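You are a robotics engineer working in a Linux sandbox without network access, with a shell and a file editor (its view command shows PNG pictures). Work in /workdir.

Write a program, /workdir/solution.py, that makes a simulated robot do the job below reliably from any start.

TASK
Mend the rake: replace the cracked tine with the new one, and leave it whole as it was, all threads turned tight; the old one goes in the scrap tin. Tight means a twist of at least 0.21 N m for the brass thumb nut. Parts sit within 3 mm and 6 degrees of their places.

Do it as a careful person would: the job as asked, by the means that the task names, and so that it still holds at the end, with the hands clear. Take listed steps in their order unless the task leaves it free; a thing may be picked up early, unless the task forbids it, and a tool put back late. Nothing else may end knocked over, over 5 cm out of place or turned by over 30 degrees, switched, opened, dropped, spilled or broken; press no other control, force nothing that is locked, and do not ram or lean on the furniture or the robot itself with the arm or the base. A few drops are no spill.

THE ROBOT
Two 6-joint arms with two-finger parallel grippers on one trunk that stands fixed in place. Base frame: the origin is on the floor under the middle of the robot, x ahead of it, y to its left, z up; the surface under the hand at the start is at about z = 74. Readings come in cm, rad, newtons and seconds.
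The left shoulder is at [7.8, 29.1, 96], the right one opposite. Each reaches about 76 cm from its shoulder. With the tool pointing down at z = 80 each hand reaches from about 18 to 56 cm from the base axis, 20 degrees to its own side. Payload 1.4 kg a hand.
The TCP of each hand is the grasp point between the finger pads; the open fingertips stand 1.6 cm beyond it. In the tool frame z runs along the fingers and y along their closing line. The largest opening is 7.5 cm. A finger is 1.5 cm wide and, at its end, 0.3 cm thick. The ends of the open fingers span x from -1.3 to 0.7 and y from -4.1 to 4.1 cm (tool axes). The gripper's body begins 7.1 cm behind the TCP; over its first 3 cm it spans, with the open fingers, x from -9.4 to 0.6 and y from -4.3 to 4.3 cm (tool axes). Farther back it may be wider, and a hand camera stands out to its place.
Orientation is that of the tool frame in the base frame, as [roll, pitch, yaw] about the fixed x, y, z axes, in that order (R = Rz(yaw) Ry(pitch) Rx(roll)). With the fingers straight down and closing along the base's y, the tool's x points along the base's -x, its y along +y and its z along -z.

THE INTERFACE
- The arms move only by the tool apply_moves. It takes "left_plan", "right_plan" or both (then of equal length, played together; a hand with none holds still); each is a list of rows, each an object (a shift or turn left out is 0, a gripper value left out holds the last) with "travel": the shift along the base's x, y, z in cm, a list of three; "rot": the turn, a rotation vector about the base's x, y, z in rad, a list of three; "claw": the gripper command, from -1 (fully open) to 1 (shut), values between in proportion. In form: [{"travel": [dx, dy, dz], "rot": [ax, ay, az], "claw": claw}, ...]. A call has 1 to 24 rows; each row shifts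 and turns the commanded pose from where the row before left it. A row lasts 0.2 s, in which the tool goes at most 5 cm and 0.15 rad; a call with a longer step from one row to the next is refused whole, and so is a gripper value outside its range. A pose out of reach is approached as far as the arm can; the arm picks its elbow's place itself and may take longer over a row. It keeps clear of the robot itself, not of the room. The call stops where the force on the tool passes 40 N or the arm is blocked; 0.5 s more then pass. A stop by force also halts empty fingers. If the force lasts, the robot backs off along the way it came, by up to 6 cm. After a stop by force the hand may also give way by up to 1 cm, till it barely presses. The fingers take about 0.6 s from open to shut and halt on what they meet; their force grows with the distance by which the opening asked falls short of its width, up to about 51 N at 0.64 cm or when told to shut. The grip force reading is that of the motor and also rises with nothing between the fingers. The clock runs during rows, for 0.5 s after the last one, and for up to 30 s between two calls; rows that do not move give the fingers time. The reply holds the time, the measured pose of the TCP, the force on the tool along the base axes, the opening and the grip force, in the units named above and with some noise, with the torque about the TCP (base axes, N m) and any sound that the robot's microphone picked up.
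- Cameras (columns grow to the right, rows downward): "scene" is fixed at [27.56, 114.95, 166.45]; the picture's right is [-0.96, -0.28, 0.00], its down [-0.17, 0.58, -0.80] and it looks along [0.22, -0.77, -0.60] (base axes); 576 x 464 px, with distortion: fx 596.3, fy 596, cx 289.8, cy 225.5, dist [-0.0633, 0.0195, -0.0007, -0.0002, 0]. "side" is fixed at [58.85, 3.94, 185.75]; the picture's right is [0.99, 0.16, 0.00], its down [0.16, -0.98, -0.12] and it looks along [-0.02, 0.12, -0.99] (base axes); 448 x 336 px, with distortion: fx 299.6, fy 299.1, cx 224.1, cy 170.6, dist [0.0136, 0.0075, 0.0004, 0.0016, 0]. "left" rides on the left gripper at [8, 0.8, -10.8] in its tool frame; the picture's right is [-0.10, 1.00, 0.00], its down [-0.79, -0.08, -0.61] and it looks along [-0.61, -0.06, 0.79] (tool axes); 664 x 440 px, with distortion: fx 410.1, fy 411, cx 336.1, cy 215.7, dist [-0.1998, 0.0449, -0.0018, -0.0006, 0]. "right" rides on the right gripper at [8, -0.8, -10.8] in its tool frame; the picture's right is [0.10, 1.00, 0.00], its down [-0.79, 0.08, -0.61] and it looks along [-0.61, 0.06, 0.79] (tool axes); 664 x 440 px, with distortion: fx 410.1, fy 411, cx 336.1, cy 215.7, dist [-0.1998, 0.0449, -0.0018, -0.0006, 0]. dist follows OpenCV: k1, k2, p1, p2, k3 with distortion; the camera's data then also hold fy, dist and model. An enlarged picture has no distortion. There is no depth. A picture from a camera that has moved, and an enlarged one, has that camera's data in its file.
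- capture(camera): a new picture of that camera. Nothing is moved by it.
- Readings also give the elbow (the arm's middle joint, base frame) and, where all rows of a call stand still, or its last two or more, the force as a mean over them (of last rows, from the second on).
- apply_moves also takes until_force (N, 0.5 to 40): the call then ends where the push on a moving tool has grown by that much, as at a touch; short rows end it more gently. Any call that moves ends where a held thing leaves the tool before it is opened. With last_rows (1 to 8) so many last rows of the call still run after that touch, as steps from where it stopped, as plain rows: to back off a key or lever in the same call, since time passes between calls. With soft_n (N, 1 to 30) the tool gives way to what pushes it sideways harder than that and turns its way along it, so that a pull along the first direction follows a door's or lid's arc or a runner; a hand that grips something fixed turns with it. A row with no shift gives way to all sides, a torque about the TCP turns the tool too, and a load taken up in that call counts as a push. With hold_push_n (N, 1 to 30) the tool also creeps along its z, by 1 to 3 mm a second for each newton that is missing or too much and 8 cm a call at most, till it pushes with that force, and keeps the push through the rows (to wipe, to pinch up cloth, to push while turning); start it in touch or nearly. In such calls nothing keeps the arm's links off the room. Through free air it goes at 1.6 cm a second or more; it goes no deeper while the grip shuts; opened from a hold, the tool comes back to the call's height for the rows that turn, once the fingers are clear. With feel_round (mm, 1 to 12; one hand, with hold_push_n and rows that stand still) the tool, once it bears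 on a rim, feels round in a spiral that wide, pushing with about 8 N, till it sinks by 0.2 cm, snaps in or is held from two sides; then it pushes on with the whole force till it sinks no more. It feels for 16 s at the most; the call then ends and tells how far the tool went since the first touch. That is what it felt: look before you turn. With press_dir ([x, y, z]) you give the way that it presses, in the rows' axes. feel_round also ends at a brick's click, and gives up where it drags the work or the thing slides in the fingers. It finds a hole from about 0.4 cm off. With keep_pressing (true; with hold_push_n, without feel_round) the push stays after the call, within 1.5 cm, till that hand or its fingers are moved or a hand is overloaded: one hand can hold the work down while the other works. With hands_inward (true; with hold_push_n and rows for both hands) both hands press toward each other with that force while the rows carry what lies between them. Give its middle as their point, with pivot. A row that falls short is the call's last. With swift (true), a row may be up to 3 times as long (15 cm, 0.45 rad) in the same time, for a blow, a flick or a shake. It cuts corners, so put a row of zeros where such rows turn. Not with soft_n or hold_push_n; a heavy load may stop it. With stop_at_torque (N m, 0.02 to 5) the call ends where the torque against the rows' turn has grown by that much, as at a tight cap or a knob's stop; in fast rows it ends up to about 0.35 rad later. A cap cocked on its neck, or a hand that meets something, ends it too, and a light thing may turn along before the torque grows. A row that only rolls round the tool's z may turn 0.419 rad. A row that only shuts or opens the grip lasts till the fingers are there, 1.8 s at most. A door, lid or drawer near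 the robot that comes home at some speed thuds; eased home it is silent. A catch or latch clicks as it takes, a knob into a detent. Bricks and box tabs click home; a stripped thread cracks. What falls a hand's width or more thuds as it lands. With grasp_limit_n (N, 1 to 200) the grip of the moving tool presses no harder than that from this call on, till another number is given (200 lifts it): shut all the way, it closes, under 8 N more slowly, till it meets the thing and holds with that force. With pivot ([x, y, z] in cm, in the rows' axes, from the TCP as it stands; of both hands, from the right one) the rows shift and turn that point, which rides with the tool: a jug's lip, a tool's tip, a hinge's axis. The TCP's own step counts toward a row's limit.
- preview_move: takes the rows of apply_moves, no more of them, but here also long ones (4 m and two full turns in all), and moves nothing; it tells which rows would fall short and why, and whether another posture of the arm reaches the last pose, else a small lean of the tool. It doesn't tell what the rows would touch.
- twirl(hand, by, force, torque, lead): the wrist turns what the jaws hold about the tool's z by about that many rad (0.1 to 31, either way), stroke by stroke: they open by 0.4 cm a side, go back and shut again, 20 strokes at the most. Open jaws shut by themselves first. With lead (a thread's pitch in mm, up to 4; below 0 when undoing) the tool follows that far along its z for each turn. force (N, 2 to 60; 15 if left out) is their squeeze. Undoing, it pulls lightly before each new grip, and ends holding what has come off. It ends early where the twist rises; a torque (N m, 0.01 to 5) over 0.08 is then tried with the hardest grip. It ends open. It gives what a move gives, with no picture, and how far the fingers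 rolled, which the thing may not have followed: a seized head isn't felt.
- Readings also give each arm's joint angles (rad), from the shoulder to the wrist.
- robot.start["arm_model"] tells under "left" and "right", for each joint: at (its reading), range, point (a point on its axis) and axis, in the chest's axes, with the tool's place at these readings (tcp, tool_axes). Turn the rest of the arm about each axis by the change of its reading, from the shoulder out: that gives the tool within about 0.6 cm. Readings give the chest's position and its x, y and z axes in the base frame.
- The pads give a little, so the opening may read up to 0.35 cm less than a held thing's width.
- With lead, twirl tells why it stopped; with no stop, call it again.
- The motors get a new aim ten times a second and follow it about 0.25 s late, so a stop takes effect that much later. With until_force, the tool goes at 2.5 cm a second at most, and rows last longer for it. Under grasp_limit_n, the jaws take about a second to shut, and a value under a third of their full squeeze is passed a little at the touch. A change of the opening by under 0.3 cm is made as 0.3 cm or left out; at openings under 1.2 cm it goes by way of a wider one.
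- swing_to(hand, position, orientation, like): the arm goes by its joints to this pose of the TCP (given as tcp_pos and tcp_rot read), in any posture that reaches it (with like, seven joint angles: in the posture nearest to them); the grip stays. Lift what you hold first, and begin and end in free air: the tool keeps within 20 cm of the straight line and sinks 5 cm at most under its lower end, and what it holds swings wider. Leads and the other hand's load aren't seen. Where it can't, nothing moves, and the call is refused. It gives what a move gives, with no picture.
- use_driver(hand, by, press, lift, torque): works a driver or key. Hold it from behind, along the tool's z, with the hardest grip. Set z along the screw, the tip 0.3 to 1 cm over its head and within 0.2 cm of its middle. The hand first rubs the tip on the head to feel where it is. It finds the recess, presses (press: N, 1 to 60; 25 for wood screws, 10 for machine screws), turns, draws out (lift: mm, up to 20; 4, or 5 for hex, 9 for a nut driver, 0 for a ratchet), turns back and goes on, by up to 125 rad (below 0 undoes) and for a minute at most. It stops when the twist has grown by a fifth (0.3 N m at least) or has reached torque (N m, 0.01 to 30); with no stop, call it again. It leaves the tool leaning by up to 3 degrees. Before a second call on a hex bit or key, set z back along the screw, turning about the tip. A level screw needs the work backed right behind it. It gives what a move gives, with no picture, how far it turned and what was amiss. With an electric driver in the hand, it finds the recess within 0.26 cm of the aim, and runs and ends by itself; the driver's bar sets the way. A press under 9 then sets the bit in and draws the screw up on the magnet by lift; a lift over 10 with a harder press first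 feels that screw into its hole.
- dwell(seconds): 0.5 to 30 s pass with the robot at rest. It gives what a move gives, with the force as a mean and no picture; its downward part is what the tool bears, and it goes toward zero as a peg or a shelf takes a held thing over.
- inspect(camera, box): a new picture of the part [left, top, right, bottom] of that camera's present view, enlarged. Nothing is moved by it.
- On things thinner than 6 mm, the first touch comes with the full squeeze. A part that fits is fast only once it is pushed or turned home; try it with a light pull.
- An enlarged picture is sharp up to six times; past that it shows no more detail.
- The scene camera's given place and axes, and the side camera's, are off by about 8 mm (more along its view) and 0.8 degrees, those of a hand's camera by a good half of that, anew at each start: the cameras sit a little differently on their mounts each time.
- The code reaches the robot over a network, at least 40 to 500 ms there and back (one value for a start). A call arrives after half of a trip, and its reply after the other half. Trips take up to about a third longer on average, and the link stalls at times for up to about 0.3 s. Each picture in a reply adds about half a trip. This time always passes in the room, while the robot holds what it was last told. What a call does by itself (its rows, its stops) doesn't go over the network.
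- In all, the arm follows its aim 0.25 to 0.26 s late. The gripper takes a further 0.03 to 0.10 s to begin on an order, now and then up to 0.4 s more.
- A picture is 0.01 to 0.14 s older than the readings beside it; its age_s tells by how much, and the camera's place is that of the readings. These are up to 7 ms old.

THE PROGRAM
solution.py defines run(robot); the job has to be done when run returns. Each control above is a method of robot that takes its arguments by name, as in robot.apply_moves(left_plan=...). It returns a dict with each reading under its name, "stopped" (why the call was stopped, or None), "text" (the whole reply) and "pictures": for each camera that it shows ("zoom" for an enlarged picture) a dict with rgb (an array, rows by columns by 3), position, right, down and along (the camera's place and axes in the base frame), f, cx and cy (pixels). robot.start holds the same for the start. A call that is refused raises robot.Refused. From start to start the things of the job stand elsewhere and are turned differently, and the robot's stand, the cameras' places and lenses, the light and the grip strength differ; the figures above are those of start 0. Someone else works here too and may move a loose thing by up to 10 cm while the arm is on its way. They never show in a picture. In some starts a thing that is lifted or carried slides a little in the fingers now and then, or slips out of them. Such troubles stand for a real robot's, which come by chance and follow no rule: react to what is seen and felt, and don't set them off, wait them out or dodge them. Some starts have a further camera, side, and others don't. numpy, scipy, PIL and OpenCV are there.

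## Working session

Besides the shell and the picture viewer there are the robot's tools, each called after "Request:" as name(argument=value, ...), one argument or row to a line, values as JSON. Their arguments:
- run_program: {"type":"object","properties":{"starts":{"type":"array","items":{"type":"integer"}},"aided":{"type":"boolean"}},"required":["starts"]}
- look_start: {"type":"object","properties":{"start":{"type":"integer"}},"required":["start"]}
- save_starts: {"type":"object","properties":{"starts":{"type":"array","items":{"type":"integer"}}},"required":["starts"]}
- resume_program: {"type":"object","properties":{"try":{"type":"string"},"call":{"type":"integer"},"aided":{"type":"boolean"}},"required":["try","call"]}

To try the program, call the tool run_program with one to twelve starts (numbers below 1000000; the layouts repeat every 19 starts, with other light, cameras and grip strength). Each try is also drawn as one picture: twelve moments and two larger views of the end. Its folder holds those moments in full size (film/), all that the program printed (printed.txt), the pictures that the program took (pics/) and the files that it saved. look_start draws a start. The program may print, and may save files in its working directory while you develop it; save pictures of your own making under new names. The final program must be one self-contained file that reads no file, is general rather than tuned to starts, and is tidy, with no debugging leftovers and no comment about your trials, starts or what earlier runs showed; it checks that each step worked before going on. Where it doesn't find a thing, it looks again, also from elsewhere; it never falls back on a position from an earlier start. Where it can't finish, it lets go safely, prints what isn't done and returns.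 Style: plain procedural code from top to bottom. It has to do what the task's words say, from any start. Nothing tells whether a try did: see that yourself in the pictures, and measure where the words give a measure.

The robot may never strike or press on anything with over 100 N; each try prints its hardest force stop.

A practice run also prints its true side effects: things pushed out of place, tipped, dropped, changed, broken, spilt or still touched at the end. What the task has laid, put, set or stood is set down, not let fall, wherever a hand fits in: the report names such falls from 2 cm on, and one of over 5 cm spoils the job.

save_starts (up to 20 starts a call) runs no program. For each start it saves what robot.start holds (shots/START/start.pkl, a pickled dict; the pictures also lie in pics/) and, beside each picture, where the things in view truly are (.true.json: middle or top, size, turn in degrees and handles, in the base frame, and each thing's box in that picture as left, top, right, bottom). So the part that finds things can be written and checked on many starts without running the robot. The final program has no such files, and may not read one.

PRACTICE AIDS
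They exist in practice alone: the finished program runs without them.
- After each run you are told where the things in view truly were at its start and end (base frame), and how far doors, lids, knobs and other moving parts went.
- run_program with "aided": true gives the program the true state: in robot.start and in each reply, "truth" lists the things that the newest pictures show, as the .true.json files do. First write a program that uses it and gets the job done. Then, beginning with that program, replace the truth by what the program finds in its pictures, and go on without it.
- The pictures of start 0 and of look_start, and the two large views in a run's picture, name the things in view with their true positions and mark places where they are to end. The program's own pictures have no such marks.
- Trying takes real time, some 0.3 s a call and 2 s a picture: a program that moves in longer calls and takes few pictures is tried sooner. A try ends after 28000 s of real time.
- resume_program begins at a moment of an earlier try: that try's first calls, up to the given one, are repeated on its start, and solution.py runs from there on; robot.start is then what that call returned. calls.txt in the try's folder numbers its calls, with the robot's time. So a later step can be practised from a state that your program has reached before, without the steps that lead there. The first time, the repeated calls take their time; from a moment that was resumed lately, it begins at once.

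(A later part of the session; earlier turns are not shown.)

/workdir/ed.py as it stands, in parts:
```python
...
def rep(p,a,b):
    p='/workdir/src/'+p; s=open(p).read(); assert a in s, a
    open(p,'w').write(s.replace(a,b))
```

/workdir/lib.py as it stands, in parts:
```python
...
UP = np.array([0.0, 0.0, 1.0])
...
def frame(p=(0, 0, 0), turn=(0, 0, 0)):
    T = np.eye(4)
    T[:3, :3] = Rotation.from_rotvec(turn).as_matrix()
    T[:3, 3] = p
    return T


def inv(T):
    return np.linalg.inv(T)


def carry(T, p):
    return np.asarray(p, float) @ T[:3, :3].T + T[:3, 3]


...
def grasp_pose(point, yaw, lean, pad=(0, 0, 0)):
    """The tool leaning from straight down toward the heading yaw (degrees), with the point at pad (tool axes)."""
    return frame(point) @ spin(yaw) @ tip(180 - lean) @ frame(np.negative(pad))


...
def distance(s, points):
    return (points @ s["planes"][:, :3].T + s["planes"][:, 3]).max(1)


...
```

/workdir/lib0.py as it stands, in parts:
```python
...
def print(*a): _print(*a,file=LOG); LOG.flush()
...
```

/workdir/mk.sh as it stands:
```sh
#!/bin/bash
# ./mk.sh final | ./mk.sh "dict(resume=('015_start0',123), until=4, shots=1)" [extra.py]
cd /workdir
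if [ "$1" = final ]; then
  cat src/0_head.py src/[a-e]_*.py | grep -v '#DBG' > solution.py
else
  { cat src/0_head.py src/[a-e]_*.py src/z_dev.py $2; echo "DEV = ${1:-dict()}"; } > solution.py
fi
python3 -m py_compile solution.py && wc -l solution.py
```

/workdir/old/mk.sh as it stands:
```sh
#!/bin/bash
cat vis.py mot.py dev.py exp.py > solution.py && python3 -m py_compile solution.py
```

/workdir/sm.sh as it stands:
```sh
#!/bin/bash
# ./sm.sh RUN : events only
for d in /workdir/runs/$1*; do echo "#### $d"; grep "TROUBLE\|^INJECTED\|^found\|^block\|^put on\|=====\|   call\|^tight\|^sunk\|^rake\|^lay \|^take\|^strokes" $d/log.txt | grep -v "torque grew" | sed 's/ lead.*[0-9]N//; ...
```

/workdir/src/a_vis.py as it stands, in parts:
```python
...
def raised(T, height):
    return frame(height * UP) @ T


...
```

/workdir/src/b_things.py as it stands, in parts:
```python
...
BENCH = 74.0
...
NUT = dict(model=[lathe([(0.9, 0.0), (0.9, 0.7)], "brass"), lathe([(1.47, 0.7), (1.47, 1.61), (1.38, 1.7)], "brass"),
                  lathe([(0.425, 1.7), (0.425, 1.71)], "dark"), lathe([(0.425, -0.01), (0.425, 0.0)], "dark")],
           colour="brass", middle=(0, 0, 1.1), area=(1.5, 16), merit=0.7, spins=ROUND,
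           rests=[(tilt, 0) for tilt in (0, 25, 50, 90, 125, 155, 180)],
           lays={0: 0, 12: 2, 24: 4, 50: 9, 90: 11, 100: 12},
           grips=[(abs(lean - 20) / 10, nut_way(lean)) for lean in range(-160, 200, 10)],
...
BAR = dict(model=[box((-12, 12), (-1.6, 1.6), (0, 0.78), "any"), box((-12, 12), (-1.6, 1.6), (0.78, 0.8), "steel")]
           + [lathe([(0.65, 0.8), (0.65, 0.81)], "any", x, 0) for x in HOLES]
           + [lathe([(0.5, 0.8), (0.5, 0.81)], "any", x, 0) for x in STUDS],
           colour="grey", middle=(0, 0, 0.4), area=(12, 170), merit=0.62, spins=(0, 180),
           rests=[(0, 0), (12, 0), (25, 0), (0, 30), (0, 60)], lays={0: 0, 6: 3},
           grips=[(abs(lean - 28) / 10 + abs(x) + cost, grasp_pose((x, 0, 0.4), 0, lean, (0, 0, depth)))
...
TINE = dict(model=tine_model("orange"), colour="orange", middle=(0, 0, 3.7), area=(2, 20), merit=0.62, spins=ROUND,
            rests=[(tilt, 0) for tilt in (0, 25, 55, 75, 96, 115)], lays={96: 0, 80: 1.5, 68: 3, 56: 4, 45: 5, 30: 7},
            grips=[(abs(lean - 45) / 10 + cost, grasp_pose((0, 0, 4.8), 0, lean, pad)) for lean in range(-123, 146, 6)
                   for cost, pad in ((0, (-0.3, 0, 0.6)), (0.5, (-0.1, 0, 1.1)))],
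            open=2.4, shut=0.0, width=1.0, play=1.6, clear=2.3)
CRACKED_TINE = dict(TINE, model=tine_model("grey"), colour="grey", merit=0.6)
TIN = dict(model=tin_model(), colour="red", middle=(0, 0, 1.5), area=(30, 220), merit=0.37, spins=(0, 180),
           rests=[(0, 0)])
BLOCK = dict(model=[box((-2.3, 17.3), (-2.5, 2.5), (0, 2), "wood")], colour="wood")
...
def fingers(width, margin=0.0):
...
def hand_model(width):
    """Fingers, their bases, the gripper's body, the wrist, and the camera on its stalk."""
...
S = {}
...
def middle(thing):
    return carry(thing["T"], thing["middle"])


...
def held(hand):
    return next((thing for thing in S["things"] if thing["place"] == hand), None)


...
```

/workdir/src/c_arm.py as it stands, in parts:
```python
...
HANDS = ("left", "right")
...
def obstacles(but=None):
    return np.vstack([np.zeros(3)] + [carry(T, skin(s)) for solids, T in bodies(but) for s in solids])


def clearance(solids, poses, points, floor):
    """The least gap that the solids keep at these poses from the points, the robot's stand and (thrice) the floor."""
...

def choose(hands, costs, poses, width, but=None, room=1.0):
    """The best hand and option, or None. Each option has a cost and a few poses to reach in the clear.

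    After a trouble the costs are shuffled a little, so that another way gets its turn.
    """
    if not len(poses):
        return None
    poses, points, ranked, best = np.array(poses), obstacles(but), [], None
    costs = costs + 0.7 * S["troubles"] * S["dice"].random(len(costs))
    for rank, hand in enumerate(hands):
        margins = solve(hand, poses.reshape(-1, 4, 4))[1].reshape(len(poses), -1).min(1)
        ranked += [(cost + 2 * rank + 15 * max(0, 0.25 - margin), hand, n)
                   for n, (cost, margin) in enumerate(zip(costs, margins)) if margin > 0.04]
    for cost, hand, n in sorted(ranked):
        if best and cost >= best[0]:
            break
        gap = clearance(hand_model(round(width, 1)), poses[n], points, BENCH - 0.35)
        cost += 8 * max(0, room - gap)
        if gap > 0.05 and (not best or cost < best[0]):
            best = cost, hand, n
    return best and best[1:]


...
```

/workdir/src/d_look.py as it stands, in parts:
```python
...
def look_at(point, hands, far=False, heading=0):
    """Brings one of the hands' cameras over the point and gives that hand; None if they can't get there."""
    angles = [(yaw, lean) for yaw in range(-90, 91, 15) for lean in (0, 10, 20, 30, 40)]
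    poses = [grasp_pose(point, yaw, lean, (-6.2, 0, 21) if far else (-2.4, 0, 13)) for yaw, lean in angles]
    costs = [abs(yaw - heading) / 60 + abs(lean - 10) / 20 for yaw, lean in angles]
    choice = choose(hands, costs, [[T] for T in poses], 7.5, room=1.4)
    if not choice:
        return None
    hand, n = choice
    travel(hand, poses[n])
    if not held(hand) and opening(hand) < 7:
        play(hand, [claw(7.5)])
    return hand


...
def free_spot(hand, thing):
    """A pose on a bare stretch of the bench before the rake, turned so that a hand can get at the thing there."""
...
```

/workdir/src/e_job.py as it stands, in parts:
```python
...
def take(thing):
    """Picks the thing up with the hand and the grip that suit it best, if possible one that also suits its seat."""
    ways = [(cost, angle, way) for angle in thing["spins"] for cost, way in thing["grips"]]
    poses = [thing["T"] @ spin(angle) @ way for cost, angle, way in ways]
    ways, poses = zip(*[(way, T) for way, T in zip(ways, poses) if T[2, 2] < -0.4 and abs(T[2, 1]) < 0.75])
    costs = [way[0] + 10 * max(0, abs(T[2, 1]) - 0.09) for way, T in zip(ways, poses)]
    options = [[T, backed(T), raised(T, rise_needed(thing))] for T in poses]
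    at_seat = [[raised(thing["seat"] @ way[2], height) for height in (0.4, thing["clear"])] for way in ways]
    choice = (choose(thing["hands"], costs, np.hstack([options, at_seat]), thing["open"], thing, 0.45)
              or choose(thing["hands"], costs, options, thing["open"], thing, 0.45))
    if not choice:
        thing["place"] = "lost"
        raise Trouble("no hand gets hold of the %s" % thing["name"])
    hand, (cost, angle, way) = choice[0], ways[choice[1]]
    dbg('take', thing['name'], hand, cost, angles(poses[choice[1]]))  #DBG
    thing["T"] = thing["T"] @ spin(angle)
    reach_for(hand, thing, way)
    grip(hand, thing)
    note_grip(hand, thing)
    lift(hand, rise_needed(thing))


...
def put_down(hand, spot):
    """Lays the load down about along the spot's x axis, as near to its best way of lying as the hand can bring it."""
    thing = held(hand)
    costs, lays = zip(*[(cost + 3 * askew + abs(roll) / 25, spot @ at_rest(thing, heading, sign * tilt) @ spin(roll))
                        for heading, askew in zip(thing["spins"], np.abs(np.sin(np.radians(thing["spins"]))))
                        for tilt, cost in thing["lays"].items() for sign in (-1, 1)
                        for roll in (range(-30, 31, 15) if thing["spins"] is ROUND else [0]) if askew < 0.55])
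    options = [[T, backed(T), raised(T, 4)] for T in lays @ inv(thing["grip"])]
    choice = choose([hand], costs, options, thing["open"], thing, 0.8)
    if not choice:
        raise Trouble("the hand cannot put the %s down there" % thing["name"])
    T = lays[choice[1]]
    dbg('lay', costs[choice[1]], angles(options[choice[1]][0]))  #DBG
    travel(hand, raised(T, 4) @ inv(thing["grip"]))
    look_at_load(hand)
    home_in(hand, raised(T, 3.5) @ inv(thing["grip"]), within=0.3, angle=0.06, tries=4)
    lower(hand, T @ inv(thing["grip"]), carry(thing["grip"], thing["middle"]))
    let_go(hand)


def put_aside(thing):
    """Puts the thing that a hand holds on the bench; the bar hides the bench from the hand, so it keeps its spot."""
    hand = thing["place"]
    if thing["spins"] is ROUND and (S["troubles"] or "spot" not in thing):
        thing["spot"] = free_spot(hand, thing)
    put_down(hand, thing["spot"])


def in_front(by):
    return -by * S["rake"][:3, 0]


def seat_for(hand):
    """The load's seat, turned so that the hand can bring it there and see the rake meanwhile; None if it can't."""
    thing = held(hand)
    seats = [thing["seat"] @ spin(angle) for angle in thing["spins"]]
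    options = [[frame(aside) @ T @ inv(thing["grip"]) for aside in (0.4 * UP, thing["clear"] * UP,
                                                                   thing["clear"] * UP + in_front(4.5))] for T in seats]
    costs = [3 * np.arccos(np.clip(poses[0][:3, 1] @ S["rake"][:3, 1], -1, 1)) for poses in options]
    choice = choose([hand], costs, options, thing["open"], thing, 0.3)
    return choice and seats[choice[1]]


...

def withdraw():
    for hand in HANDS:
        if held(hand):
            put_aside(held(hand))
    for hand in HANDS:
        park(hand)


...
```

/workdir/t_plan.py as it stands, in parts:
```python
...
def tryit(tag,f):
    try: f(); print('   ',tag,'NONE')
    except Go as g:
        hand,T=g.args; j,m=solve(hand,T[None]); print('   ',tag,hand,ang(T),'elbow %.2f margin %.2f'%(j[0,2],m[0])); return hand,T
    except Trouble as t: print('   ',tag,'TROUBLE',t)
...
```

View /workdir/v/a.jpg

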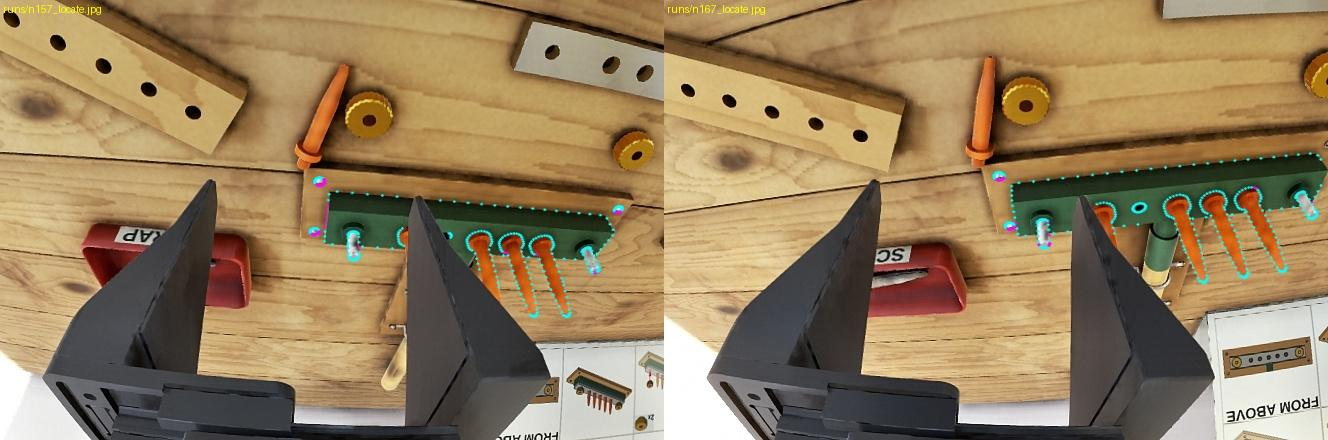

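```bash
cd /workdir && python3 - <<'E'
from ed import *
rep('c_arm.py','''    poses, points, ranked, best = np.array(poses), obstacles(but), [], None
''','''    poses, points, ranked, best = np.array(poses), obstacles(but), [], None
    solids = hand_model(thing["open"]) + fingers(thing["width"]) if thing else hand_model(7.5)
''')
rep('c_arm.py','obstacles(but), [], None','obstacles(thing), [], None')
rep('c_arm.py','def choose(hands, costs, poses, width, but=None, room=1.0):','def choose(hands, costs, poses, room, thing=None):')
rep('c_arm.py','''    """The best hand and option, or None. Each option has a cost and a few poses to reach in the clear.
''','''    """The best hand and option, or None. Each option has a cost and a few poses to reach, with room to spare.
''')
rep('c_arm.py','clearance(hand_model(round(width, 1)), poses[n], points, BENCH - 0.35)','clearance(solids, poses[n], points, BENCH - 0.35)')
rep('d_look.py','[[T] for T in poses], 7.5, room=1.4)','[[T] for T in poses], 1.4)')
rep('e_job.py','''    choice = (choose(thing["hands"], costs, np.hstack([options, at_seat]), thing["open"], thing, 0.45)
              or choose(thing["hands"], costs, options, thing["open"], thing, 0.45))
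    if not choice:
''','''    choice = (choose(thing["hands"], costs, np.hstack([options, at_seat]), 0.45, thing)
              or choose(thing["hands"], costs, options, 0.45, thing))
    if not choice:
        make_room(thing)
''')
rep('e_job.py','''    ways = [(cost, angle, way) for angle in thing["spins"]''','''    empty_hands()
    ways = [(cost, angle, way) for angle in thing["spins"]''')
rep('e_job.py','choose([hand], costs, options, thing["open"], thing, 0.8)','choose([hand], costs, options, 0.8, thing)')
rep('e_job.py','choose([hand], costs, options, thing["open"], thing, 0.3)','choose([hand], costs, options, 0.3, thing)')
rep('e_job.py','''    options = [[frame(aside) @ T @ inv(thing["grip"]) for aside in (0.4 * UP, thing["clear"] * UP,
                                                                   thing["clear"] * UP + in_front(4.5))] for T in seats]
''','''    way_in = [thing["clear"] * UP + in_front(by) for by in (4.5, 3, 1.5, 0)] + [0.4 * UP]
    options = [[frame(aside) @ T @ inv(thing["grip"]) for aside in way_in] for T in seats]
''')
rep('e_job.py','''def in_front(by):''','''def empty_hands():
    for hand in HANDS:
        if held(hand):
            put_aside(held(hand))


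def make_room(thing):
    """Moves the nuts that lie close by a tine or the bar out of the fingers' way."""
    for nut in S["nuts"]:
        gap = min(distance(s, carry(inv(thing["T"]), [middle(nut)]))[0] for s in thing["model"])
        if thing["colour"] != nut["colour"] and nut["place"] == "loose" and gap < 4:
            nut["spot"] = free_spot(nut["hands"][0], nut)
            take(nut)
            put_aside(nut)


def in_front(by):''')
rep('e_job.py','''def withdraw():
    for hand in HANDS:
        if held(hand):
            put_aside(held(hand))
''','''def withdraw():
    empty_hands()
''')
rep('b_things.py','''            grips=[(abs(lean - 45) / 10 + cost, grasp_pose((0, 0, 4.8), 0, lean, pad)) for lean in range(-123, 146, 6)
                   for cost, pad in ((0, (-0.3, 0, 0.6)), (0.5, (-0.1, 0, 1.1)))],
''','''            grips=[(abs(lean - 45) / 10 + cost + 2 * (4.8 - z), grasp_pose((0, 0, z), 0, lean, pad))
                   for lean in range(-123, 146, 6) for z in (4.8, 3.0)
                   for cost, pad in ((0, (-0.3, 0, 0.6)), (0.5, (-0.1, 0, 1.1)))],
''')
E
./mk.sh final && cp solution.py lib.py
cat > t_state.py <<'E'
import sys, time, pickle, numpy as np, lib
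from t_plan import *
KINDS={'right nut': NUT, 'left nut': NUT, 'new tine': TINE, 'tine': TINE, 'cracked tine': CRACKED_TINE, 'keeper bar': BAR, 'scrap tin': TIN, 'tine block': BLOCK}
def load(run, n):
    S.clear(); S.update(pickle.load(open('runs/%s/state%d.pkl'%(run,n),'rb')))
    for t in S['things']: t.update(KINDS[t['name']])
    return {t['name']:t for t in S['things']}
if __name__=='__main__':
    for run,n,name in (('031_start9',446,'new tine'),('031_start0',342,'cracked tine'),('031_start13',416,'new tine')):
        T=load(run,n); th=T[name]; th['place']='loose'; S['troubles']=0
        t=time.time(); r=tryit(run,lambda:take(th)); print(time.time()-t)
        if r: print('   grip at', carry(inv(th['T']),carry(r[1],(0,0,4.6))))
    T=load('031_start13',476); t=time.time(); print(seat_for('right'), time.time()-t)
E
python3 t_state.py
```

```text
1647 solution.py
    031_start9 right [39 -18 79] yaw -15 lean 44 elbow 2.60 margin 0.46
2.840409278869629
   grip at [0.33 0.   3.39]
    031_start0 right [64 -7 79] yaw -3 lean 40 elbow 1.06 margin 0.38
2.093698024749756
   grip at [-0.28  0.    2.58]
    031_start13 right [54 -16 82] yaw -1 lean 45 elbow 1.94 margin 1.12
3.069791555404663
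   grip at [-0.21  0.    4.59]
[[-0.87 -0.49  0.   49.61]
 [ 0.49 -0.87  0.    2.78]
 [ 0.    0.    1.   75.8 ]
 [ 0.    0.    0.    1.  ]] 0.04908180236816406
```

```bash
cd /workdir && cat > /tmp/t.py <<'E'
import sys; sys.path.insert(0,'/workdir')
from t_state import *
T=load('031_start13',476); th=T['new tine']; s=seat_for('right'); P=s@inv(th['grip']); print(ang(P), P[:3,2], P[:3,0])
for h in (0.4,2.3): print(clearance(hand_model(2.4)+fingers(1.0),[raised(P,h)],obstacles(th),73.65))
E
python3 /tmp/t.py; ./mk.sh "dict(resume=('031_start13',433), until=7)"
```

```text
[49 3 81] yaw 151 lean 52 [ 0.69 -0.38 -0.62] [ 0.53 -0.31  0.79]
0.22718503930741796
0.35344858595432194
1799 solution.py
```

Request:
resume_program(
  try="031_start13",
  call=433,
  aided=true,
)

```text
start 13: the program ran to its end; ended at 1115 s after 175 calls; force stops 0; side effects: none; picture: runs/032_start13/film.png
truly, at the start (base frame, cm): tine middle [49.5, 10.6, 79.8], turned -90.0 degrees; tine middle [49.5, 7.8, 79.8], turned -90.0 degrees; tine middle [49.5, 5.0, 79.8], turned -90.0 degrees; tine middle [56.9, -16.0, 78.8], turned -64.0 degrees; tine middle [49.5, -0.6, 79.8], turned -90.0 degrees; keeper bar middle [49.5, 5.0, 77.9], turned -90.0 degrees; brass thumb nut middle [49.5, 15.0, 79.1], turned -90.0 degrees; brass thumb nut middle [49.5, -5.0, 79.1], turned -90.0 degrees; cracked tine middle [49.5, 2.2, 79.8], turned -90.0 degrees; rake scrap top [38.8, -11.2, 74.4], turned -100.0 degrees; scrap tin middle [38.8, -11.2, 75.5], turned -100.0 degrees; bar rest middle [48.5, 35.0, 74.7], turned -90.0 degrees; tine block middle [60.3, -22.7, 75.0], turned -64.0 degrees
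truly, at the end (base frame, cm): tine middle [49.5, 10.6, 79.8], turned -89.0 degrees; tine middle [49.5, 7.8, 79.8], turned -90.0 degrees; tine middle [49.5, 5.0, 79.8], turned -89.0 degrees; tine middle [49.5, 2.2, 79.8], turned 105.0 degrees; tine middle [49.5, -0.6, 79.8], turned -89.0 degrees; keeper bar middle [49.6, 5.0, 77.9], turned -90.0 degrees; brass thumb nut middle [40.6, 15.1, 74.8], turned 35.0 degrees; brass thumb nut middle [40.8, 2.8, 74.8], turned 14.0 degrees; cracked tine middle [38.8, -10.7, 75.1], turned 13.0 degrees; rake scrap top [38.8, -11.2, 74.4], turned -100.0 degrees; bar rest middle [48.5, 35.0, 74.7], turned -90.0 degrees; scrap tin middle [38.8, -11.2, 75.5], turned -100.0 degrees; tine block middle [60.1, -22.8, 75.0], turned -63.0 degrees
```

```bash
cd /workdir && W=200 ./sm.sh 032; ./mk.sh "dict(shots=0, drop=0.8, most=4, only=('nut','bar'))"
```

```text
#### /workdir/runs/032_start13
===== set the new tine in
take new tine right 0.00 ([51.83 -6.53 90.04] yaw 0.07 lean 43.77)
TROUBLE the new tine is not where it was
found new tine loose 
take new tine right 9.50 ([48.21 -12.88 75.31] yaw 38.46 lean 49.54)
put on new tine right ([48.55 3.38 81.34] yaw 150.53 lean 45.07)
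sunk c491 t950 [48.72 3.17 82.26] (0 0) 1.37 [-0.09 -0.03 -1.37] 
sunk c509 t973 [48.96 3.23 82.19] (-0.15 0) 1.30 [-0.39 -0.02 -1.30] 
sunk c531 t1001 [48.58 3.35 81.10] (0.15 0) 0.19 [0.07 -0.10 -0.19] 
===== put the keeper bar back
take keeper bar left 0.00 ([34.85 16.09 75.61] yaw -89.89 lean 28.19)
put on keeper bar left ([49.58 6.19 79.23] yaw -89.47 lean 28.67)
sunk c602 t1104 [49.67 6.17 79.30] (0 0) 0.02 [-0.09 0.10 -0.02] 
1799 solution.py
```

Request:
run_program(
  starts=[20,23,26,28,30,31,32,35],
  aided=true,
)

```text
start 20: the program ran to its end; ended at 1670 s after 881 calls; force stops 0; side effects: none; picture: runs/033_start20/film.png
truly, at the start (base frame, cm): tine middle [49.5, 10.6, 79.8], turned -90.0 degrees; tine middle [49.5, 7.8, 79.8], turned -90.0 degrees; tine middle [49.5, 5.0, 79.8], turned -90.0 degrees; tine middle [38.9, -9.7, 78.8], turned -79.0 degrees; tine middle [49.5, -0.6, 79.8], turned -90.0 degrees; keeper bar middle [49.5, 5.0, 77.9], turned -90.0 degrees; brass thumb nut middle [49.5, 15.0, 79.1], turned -90.0 degrees; brass thumb nut middle [49.5, -5.0, 79.1], turned -90.0 degrees; cracked tine middle [49.5, 2.2, 79.8], turned -90.0 degrees; rake scrap top [58.5, -21.0, 74.4], turned -90.0 degrees; tine block middle [40.3, -17.1, 75.0], turned -79.0 degrees; bar rest middle [48.5, 35.0, 74.7], turned -90.0 degrees; scrap tin middle [58.5, -21.0, 75.5], turned -90.0 degrees
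truly, at the end (base frame, cm): tine middle [49.5, 10.6, 79.8], turned -90.0 degrees; tine middle [49.5, 7.8, 79.8], turned -90.0 degrees; tine middle [49.5, 5.0, 79.8], turned -90.0 degrees; tine middle [49.5, 2.2, 79.8], turned -106.0 degrees; tine middle [49.5, -0.6, 79.8], turned -90.0 degrees; keeper bar middle [49.5, 5.0, 77.9], turned -90.0 degrees; brass thumb nut middle [49.5, 15.0, 79.1], turned -35.0 degrees; brass thumb nut middle [49.5, -5.0, 79.1], turned 46.0 degrees; cracked tine middle [58.4, -21.5, 75.1], turned 169.0 degrees; rake scrap top [58.6, -20.9, 74.4], turned -90.0 degrees; bar rest middle [48.5, 35.0, 74.7], turned -90.0 degrees; tine block middle [40.2, -17.1, 75.0], turned -79.0 degrees; scrap tin middle [58.6, -20.9, 75.5], turned -90.0 degrees

start 23: the program ran to its end; ended at 1272 s after 651 calls; force stops 0; side effects: none; picture: runs/033_start23/film.png
truly, at the start (base frame, cm): tine middle [49.5, 10.6, 79.8], turned -90.0 degrees; tine middle [49.5, 7.8, 79.8], turned -90.0 degrees; tine middle [49.5, 5.0, 79.8], turned -90.0 degrees; tine middle [37.2, -11.0, 78.8], turned -68.0 degrees; tine middle [49.5, -0.6, 79.8], turned -90.0 degrees; keeper bar middle [49.5, 5.0, 77.9], turned -90.0 degrees; brass thumb nut middle [49.5, 15.0, 79.1], turned -90.0 degrees; brass thumb nut middle [49.5, -5.0, 79.1], turned -90.0 degrees; cracked tine middle [49.5, 2.2, 79.8], turned -90.0 degrees; rake scrap top [58.5, -21.0, 74.4], turned -90.0 degrees; tine block middle [40.1, -18.0, 75.0], turned -68.0 degrees; bar rest middle [48.5, 35.0, 74.7], turned -90.0 degrees; scrap tin middle [58.5, -21.0, 75.5], turned -90.0 degrees
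truly, at the end (base frame, cm): tine middle [49.5, 10.6, 79.8], turned -90.0 degrees; tine middle [49.5, 7.8, 79.8], turned -90.0 degrees; tine middle [49.5, 5.0, 79.8], turned -90.0 degrees; tine middle [49.5, 2.2, 79.8], turned -98.0 degrees; tine middle [49.5, -0.6, 79.8], turned -90.0 degrees; keeper bar middle [43.9, 4.7, 74.4], turned -90.0 degrees; brass thumb nut middle [37.8, 15.0, 74.8], turned 80.0 degrees; brass thumb nut middle [31.0, -9.7, 74.8], turned 136.0 degrees; cracked tine middle [58.5, -21.7, 75.1], turned 179.0 degrees; rake scrap top [58.5, -21.0, 74.4], turned -90.0 degrees; bar rest middle [48.5, 35.0, 74.7], turned -90.0 degrees; tine block middle [40.0, -18.0, 75.0], turned -68.0 degrees; scrap tin middle [58.5, -21.0, 75.5], turned -90.0 degrees
Not done (no hand gets hold of the keeper bar): put the keeper bar back; screw the left nut tight; screw the right nut tight; check the result.

start 26: the program ran to its end; ended at 1895 s after 932 calls; force stops 0; side effects: none; picture: runs/033_start26/film.png
truly, at the start (base frame, cm): tine middle [49.5, 10.6, 79.8], turned -90.0 degrees; tine middle [49.5, 7.8, 79.8], turned -90.0 degrees; tine middle [49.5, 5.0, 79.8], turned -90.0 degrees; tine middle [58.3, -17.0, 78.8], turned -81.0 degrees; tine middle [49.5, -0.6, 79.8], turned -90.0 degrees; keeper bar middle [49.5, 5.0, 77.9], turned -90.0 degrees; brass thumb nut middle [49.5, 15.0, 79.1], turned -90.0 degrees; brass thumb nut middle [49.5, -5.0, 79.1], turned -90.0 degrees; cracked tine middle [49.5, 2.2, 79.8], turned -90.0 degrees; rake scrap top [39.2, 1.3, 74.4], turned 82.0 degrees; scrap tin middle [39.2, 1.3, 75.5], turned 82.0 degrees; bar rest middle [48.5, 35.0, 74.7], turned -90.0 degrees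; tine block middle [59.5, -24.4, 75.0], turned -81.0 degrees
truly, at the end (base frame, cm): tine middle [49.5, 10.6, 79.8], turned -90.0 degrees; tine middle [49.5, 7.8, 79.8], turned -90.0 degrees; tine middle [49.5, 5.0, 79.8], turned -90.0 degrees; tine middle [49.5, 2.2, 79.8], turned -45.0 degrees; tine middle [49.5, -0.6, 79.8], turned -90.0 degrees; keeper bar middle [49.5, 5.1, 77.9], turned -90.0 degrees; brass thumb nut middle [49.5, 15.0, 79.1], turned -35.0 degrees; brass thumb nut middle [49.5, -5.0, 79.1], turned -121.0 degrees; cracked tine middle [38.3, 2.9, 75.1], turned 17.0 degrees; rake scrap top [39.2, 1.3, 74.4], turned 82.0 degrees; bar rest middle [48.5, 35.0, 74.7], turned -90.0 degrees; tine block middle [59.5, -24.2, 75.0], turned -82.0 degrees; scrap tin middle [39.2, 1.3, 75.5], turned 82.0 degrees

start 28: the program ran to its end; ended at 2226 s after 1020 calls; force stops 0; side effects: none; picture: runs/033_start28/film.png
truly, at the start (base frame, cm): tine middle [49.5, 0.6, 79.8], turned -90.0 degrees; tine middle [49.5, -2.2, 79.8], turned -90.0 degrees; tine middle [49.5, -5.0, 79.8], turned -90.0 degrees; tine middle [41.0, -26.2, 78.8], turned -120.0 degrees; tine middle [49.5, -10.6, 79.8], turned -90.0 degrees; keeper bar middle [49.5, -5.0, 77.9], turned -90.0 degrees; brass thumb nut middle [49.5, 5.0, 79.1], turned -90.0 degrees; brass thumb nut middle [49.5, -15.0, 79.1], turned -90.0 degrees; cracked tine middle [49.5, -7.8, 79.8], turned -90.0 degrees; rake scrap top [58.5, -31.0, 74.4], turned -90.0 degrees; tine block middle [37.2, -32.7, 75.0], turned -120.0 degrees; scrap tin middle [58.5, -31.0, 75.5], turned -90.0 degrees; bar rest middle [48.5, 25.0, 74.7], turned -90.0 degrees
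truly, at the end (base frame, cm): tine middle [49.5, 0.6, 79.8], turned -89.0 degrees; tine middle [49.5, -2.2, 79.8], turned -89.0 degrees; tine middle [49.5, -5.0, 79.8], turned -89.0 degrees; tine middle [49.5, -7.8, 79.8], turned -138.0 degrees; tine middle [49.5, -10.6, 79.8], turned -89.0 degrees; keeper bar middle [49.5, -4.9, 77.9], turned -90.0 degrees; brass thumb nut middle [49.5, 5.0, 79.1], turned -42.0 degrees; brass thumb nut middle [49.5, -15.0, 79.1], turned -138.0 degrees; cracked tine middle [58.8, -30.5, 75.1], turned 2.0 degrees; rake scrap top [58.5, -31.0, 74.4], turned -90.0 degrees; tine block middle [37.1, -32.7, 75.0], turned -120.0 degrees; bar rest middle [48.5, 25.0, 74.7], turned -90.0 degrees; scrap tin middle [58.5, -31.0, 75.5], turned -90.0 degrees

start 30: the program ran to its end; ended at 1321 s after 619 calls; force stops 0; side effects: rake nut1 on the floor; picture: runs/033_start30/film.png
truly, at the start (base frame, cm): tine middle [49.5, 15.6, 79.8], turned -90.0 degrees; tine middle [49.5, 12.8, 79.8], turned -90.0 degrees; tine middle [49.5, 10.0, 79.8], turned -90.0 degrees; tine middle [39.7, -11.4, 78.8], turned -59.0 degrees; tine middle [49.5, 4.4, 79.8], turned -90.0 degrees; keeper bar middle [49.5, 10.0, 77.9], turned -90.0 degrees; brass thumb nut middle [49.5, 20.0, 79.1], turned -90.0 degrees; brass thumb nut middle [49.5, 0.0, 79.1], turned -90.0 degrees; cracked tine middle [49.5, 7.2, 79.8], turned -90.0 degrees; rake scrap top [58.5, -16.0, 74.4], turned -90.0 degrees; tine block middle [43.6, -17.8, 75.0], turned -59.0 degrees; bar rest middle [48.5, 40.0, 74.7], turned -90.0 degrees; scrap tin middle [58.5, -16.0, 75.5], turned -90.0 degrees
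truly, at the end (base frame, cm): tine middle [49.5, 15.6, 79.8], turned -90.0 degrees; tine middle [49.5, 12.8, 79.8], turned -90.0 degrees; tine middle [49.5, 10.0, 79.8], turned -90.0 degrees; tine middle [39.7, -11.4, 78.8], turned -59.0 degrees; tine middle [49.5, 4.4, 79.8], turned -90.0 degrees; keeper bar middle [49.5, 10.0, 77.9], turned -90.0 degrees; brass thumb nut middle [1.0, 81.1, 0.8], turned 24.0 degrees; brass thumb nut middle [40.6, -0.1, 74.8], turned -5.0 degrees; cracked tine middle [49.5, 7.2, 79.8], turned -90.0 degrees; rake scrap top [58.5, -16.0, 74.4], turned -90.0 degrees; bar rest middle [48.5, 40.0, 74.7], turned -90.0 degrees; tine block middle [43.6, -17.8, 75.0], turned -59.0 degrees; scrap tin middle [58.5, -16.0, 75.5], turned -90.0 degrees
Not done (the left nut is nowhere to be seen): take the left nut off; take the keeper bar off; put the cracked tine in the tin; set the new tine in; put the keeper bar back; screw the left nut tight; screw the right nut tight; check the result.

start 31: the program ran to its end; ended at 2021 s after 1046 calls; force stops 0; side effects: none; picture: runs/033_start31/film.png
truly, at the start (base frame, cm): tine middle [49.5, 0.6, 79.8], turned -90.0 degrees; tine middle [49.5, -2.2, 79.8], turned -90.0 degrees; tine middle [49.5, -5.0, 79.8], turned -90.0 degrees; tine middle [32.1, -16.3, 78.8], turned -74.0 degrees; tine middle [49.5, -10.6, 79.8], turned -90.0 degrees; keeper bar middle [49.5, -5.0, 77.9], turned -90.0 degrees; brass thumb nut middle [49.5, 5.0, 79.1], turned -90.0 degrees; brass thumb nut middle [49.5, -15.0, 79.1], turned -90.0 degrees; cracked tine middle [49.5, -7.8, 79.8], turned -90.0 degrees; rake scrap top [58.5, -31.0, 74.4], turned -90.0 degrees; tine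 block middle [34.1, -23.5, 75.0], turned -74.0 degrees; scrap tin middle [58.5, -31.0, 75.5], turned -90.0 degrees; bar rest middle [48.5, 25.0, 74.7], turned -90.0 degrees
truly, at the end (base frame, cm): tine middle [49.5, 0.6, 79.8], turned -90.0 degrees; tine middle [49.5, -2.2, 79.8], turned -90.0 degrees; tine middle [49.5, -5.0, 79.8], turned -90.0 degrees; tine middle [49.5, -7.8, 79.8], turned -143.0 degrees; tine middle [49.5, -10.6, 79.8], turned -90.0 degrees; keeper bar middle [49.4, -4.9, 77.9], turned -90.0 degrees; brass thumb nut middle [49.5, 5.0, 79.1], turned -45.0 degrees; brass thumb nut middle [49.5, -15.0, 79.1], turned 121.0 degrees; cracked tine middle [58.1, -30.5, 75.1], turned 12.0 degrees; rake scrap top [58.5, -31.1, 74.4], turned -90.0 degrees; tine block middle [34.1, -23.5, 75.0], turned -74.0 degrees; bar rest middle [48.5, 25.0, 74.7], turned -90.0 degrees; scrap tin middle [58.5, -31.1, 75.5], turned -90.0 degrees

start 32: the program crashed; ended at 1033 s after 545 calls; force stops 0; side effects: none; picture: runs/033_start32/film.png
truly, at the start (base frame, cm): tine middle [49.5, 10.6, 79.8], turned -90.0 degrees; tine middle [49.5, 7.8, 79.8], turned -90.0 degrees; tine middle [49.5, 5.0, 79.8], turned -90.0 degrees; tine middle [56.9, -16.0, 78.8], turned -64.0 degrees; tine middle [49.5, -0.6, 79.8], turned -90.0 degrees; keeper bar middle [49.5, 5.0, 77.9], turned -90.0 degrees; brass thumb nut middle [49.5, 15.0, 79.1], turned -90.0 degrees; brass thumb nut middle [49.5, -5.0, 79.1], turned -90.0 degrees; cracked tine middle [49.5, 2.2, 79.8], turned -90.0 degrees; rake scrap top [38.8, -11.2, 74.4], turned -100.0 degrees; scrap tin middle [38.8, -11.2, 75.5], turned -100.0 degrees; tine block middle [60.3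, -22.7, 75.0], turned -64.0 degrees; bar rest middle [48.5, 35.0, 74.7], turned -90.0 degrees
truly, at the end (base frame, cm): tine middle [49.5, 10.6, 79.8], turned -89.0 degrees; tine middle [49.5, 7.8, 79.8], turned -89.0 degrees; tine middle [49.5, 5.0, 79.8], turned -89.0 degrees; tine middle [49.5, 2.1, 79.8], turned -74.0 degrees; tine middle [49.5, -0.6, 79.8], turned -89.0 degrees; keeper bar middle [44.1, 4.4, 75.6], turned -90.0 degrees; brass thumb nut middle [40.8, 14.9, 74.8], turned 44.0 degrees; brass thumb nut middle [40.9, 1.6, 74.8], turned 21.0 degrees; cracked tine middle [38.8, -10.5, 75.1], turned 1.0 degrees; rake scrap top [38.3, -11.3, 74.4], turned -97.0 degrees; scrap tin middle [38.3, -11.3, 75.5], turned -97.0 degrees; bar rest middle [48.5, 35.0, 74.7], turned -90.0 degrees; tine block middle [60.1, -22.8, 75.0], turned -63.0 degrees
Traceback (most recent call last):
  File "solution.py", line 1669, in run
    trouble = attempt(step)
  File "solution.py", line 1629, in attempt
    return step()
  File "solution.py", line 1662, in <lambda>
    ("put the keeper bar back", lambda: put_bar_on(S["bar"])),
                                        ~~~~~~~~~~^^^^^^^^^^
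  File "solution.py", line 1570, in put_bar_on
    take_off(bar)
    ~~~~~~~~^^^^^
  File "solution.py", line 1388, in take_off
    (loosen if thing["place"] == "rake" else take)(thing)
    ~~~~~~~~~~~~~~~~~~~~~~~~~~~~~~~~~~~~~~~~~~~~~~^^^^^^^
  File "solution.py", line 1231, in take
    ways, poses = zip(*[(way, T) for way, T in zip(ways, poses) if T[2, 2] < -0.4 and abs(T[2, 1]) < 0.75])
    ^^^^^^^^^^^
ValueError: not enough values to unpack (expected 2, got 0)

start 35: the program ran to its end; ended at 1966 s after 898 calls; force stops 0; side effects: none; picture: runs/033_start35/film.png
truly, at the start (base frame, cm): tine middle [49.5, 10.6, 79.8], turned -90.0 degrees; tine middle [49.5, 7.8, 79.8], turned -90.0 degrees; tine middle [49.5, 5.0, 79.8], turned -90.0 degrees; tine middle [42.4, -16.8, 78.8], turned -79.0 degrees; tine middle [49.5, -0.6, 79.8], turned -90.0 degrees; keeper bar middle [49.5, 5.0, 77.9], turned -90.0 degrees; brass thumb nut middle [49.5, 15.0, 79.1], turned -90.0 degrees; brass thumb nut middle [49.5, -5.0, 79.1], turned -90.0 degrees; cracked tine middle [49.5, 2.2, 79.8], turned -90.0 degrees; rake scrap top [59.3, -9.5, 74.4], turned -106.0 degrees; tine block middle [43.8, -24.2, 75.0], turned -79.0 degrees; bar rest middle [48.5, 35.0, 74.7], turned -90.0 degrees; scrap tin middle [59.3, -9.5, 75.5], turned -106.0 degrees
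truly, at the end (base frame, cm): tine middle [49.5, 10.6, 79.8], turned -90.0 degrees; tine middle [49.5, 7.8, 79.8], turned -89.0 degrees; tine middle [49.5, 5.0, 79.8], turned -90.0 degrees; tine middle [49.5, 2.2, 79.8], turned -89.0 degrees; tine middle [49.5, -0.6, 79.8], turned -90.0 degrees; keeper bar middle [49.5, 5.0, 77.9], turned -90.0 degrees; brass thumb nut middle [49.5, 15.0, 79.1], turned -50.0 degrees; brass thumb nut middle [49.5, -5.0, 79.1], turned -121.0 degrees; cracked tine middle [59.9, -10.0, 75.1], turned 172.0 degrees; rake scrap top [59.3, -9.5, 74.4], turned -106.0 degrees; bar rest middle [48.5, 35.0, 74.7], turned -90.0 degrees; tine block middle [43.7, -24.1, 75.0], turned -79.0 degrees
```

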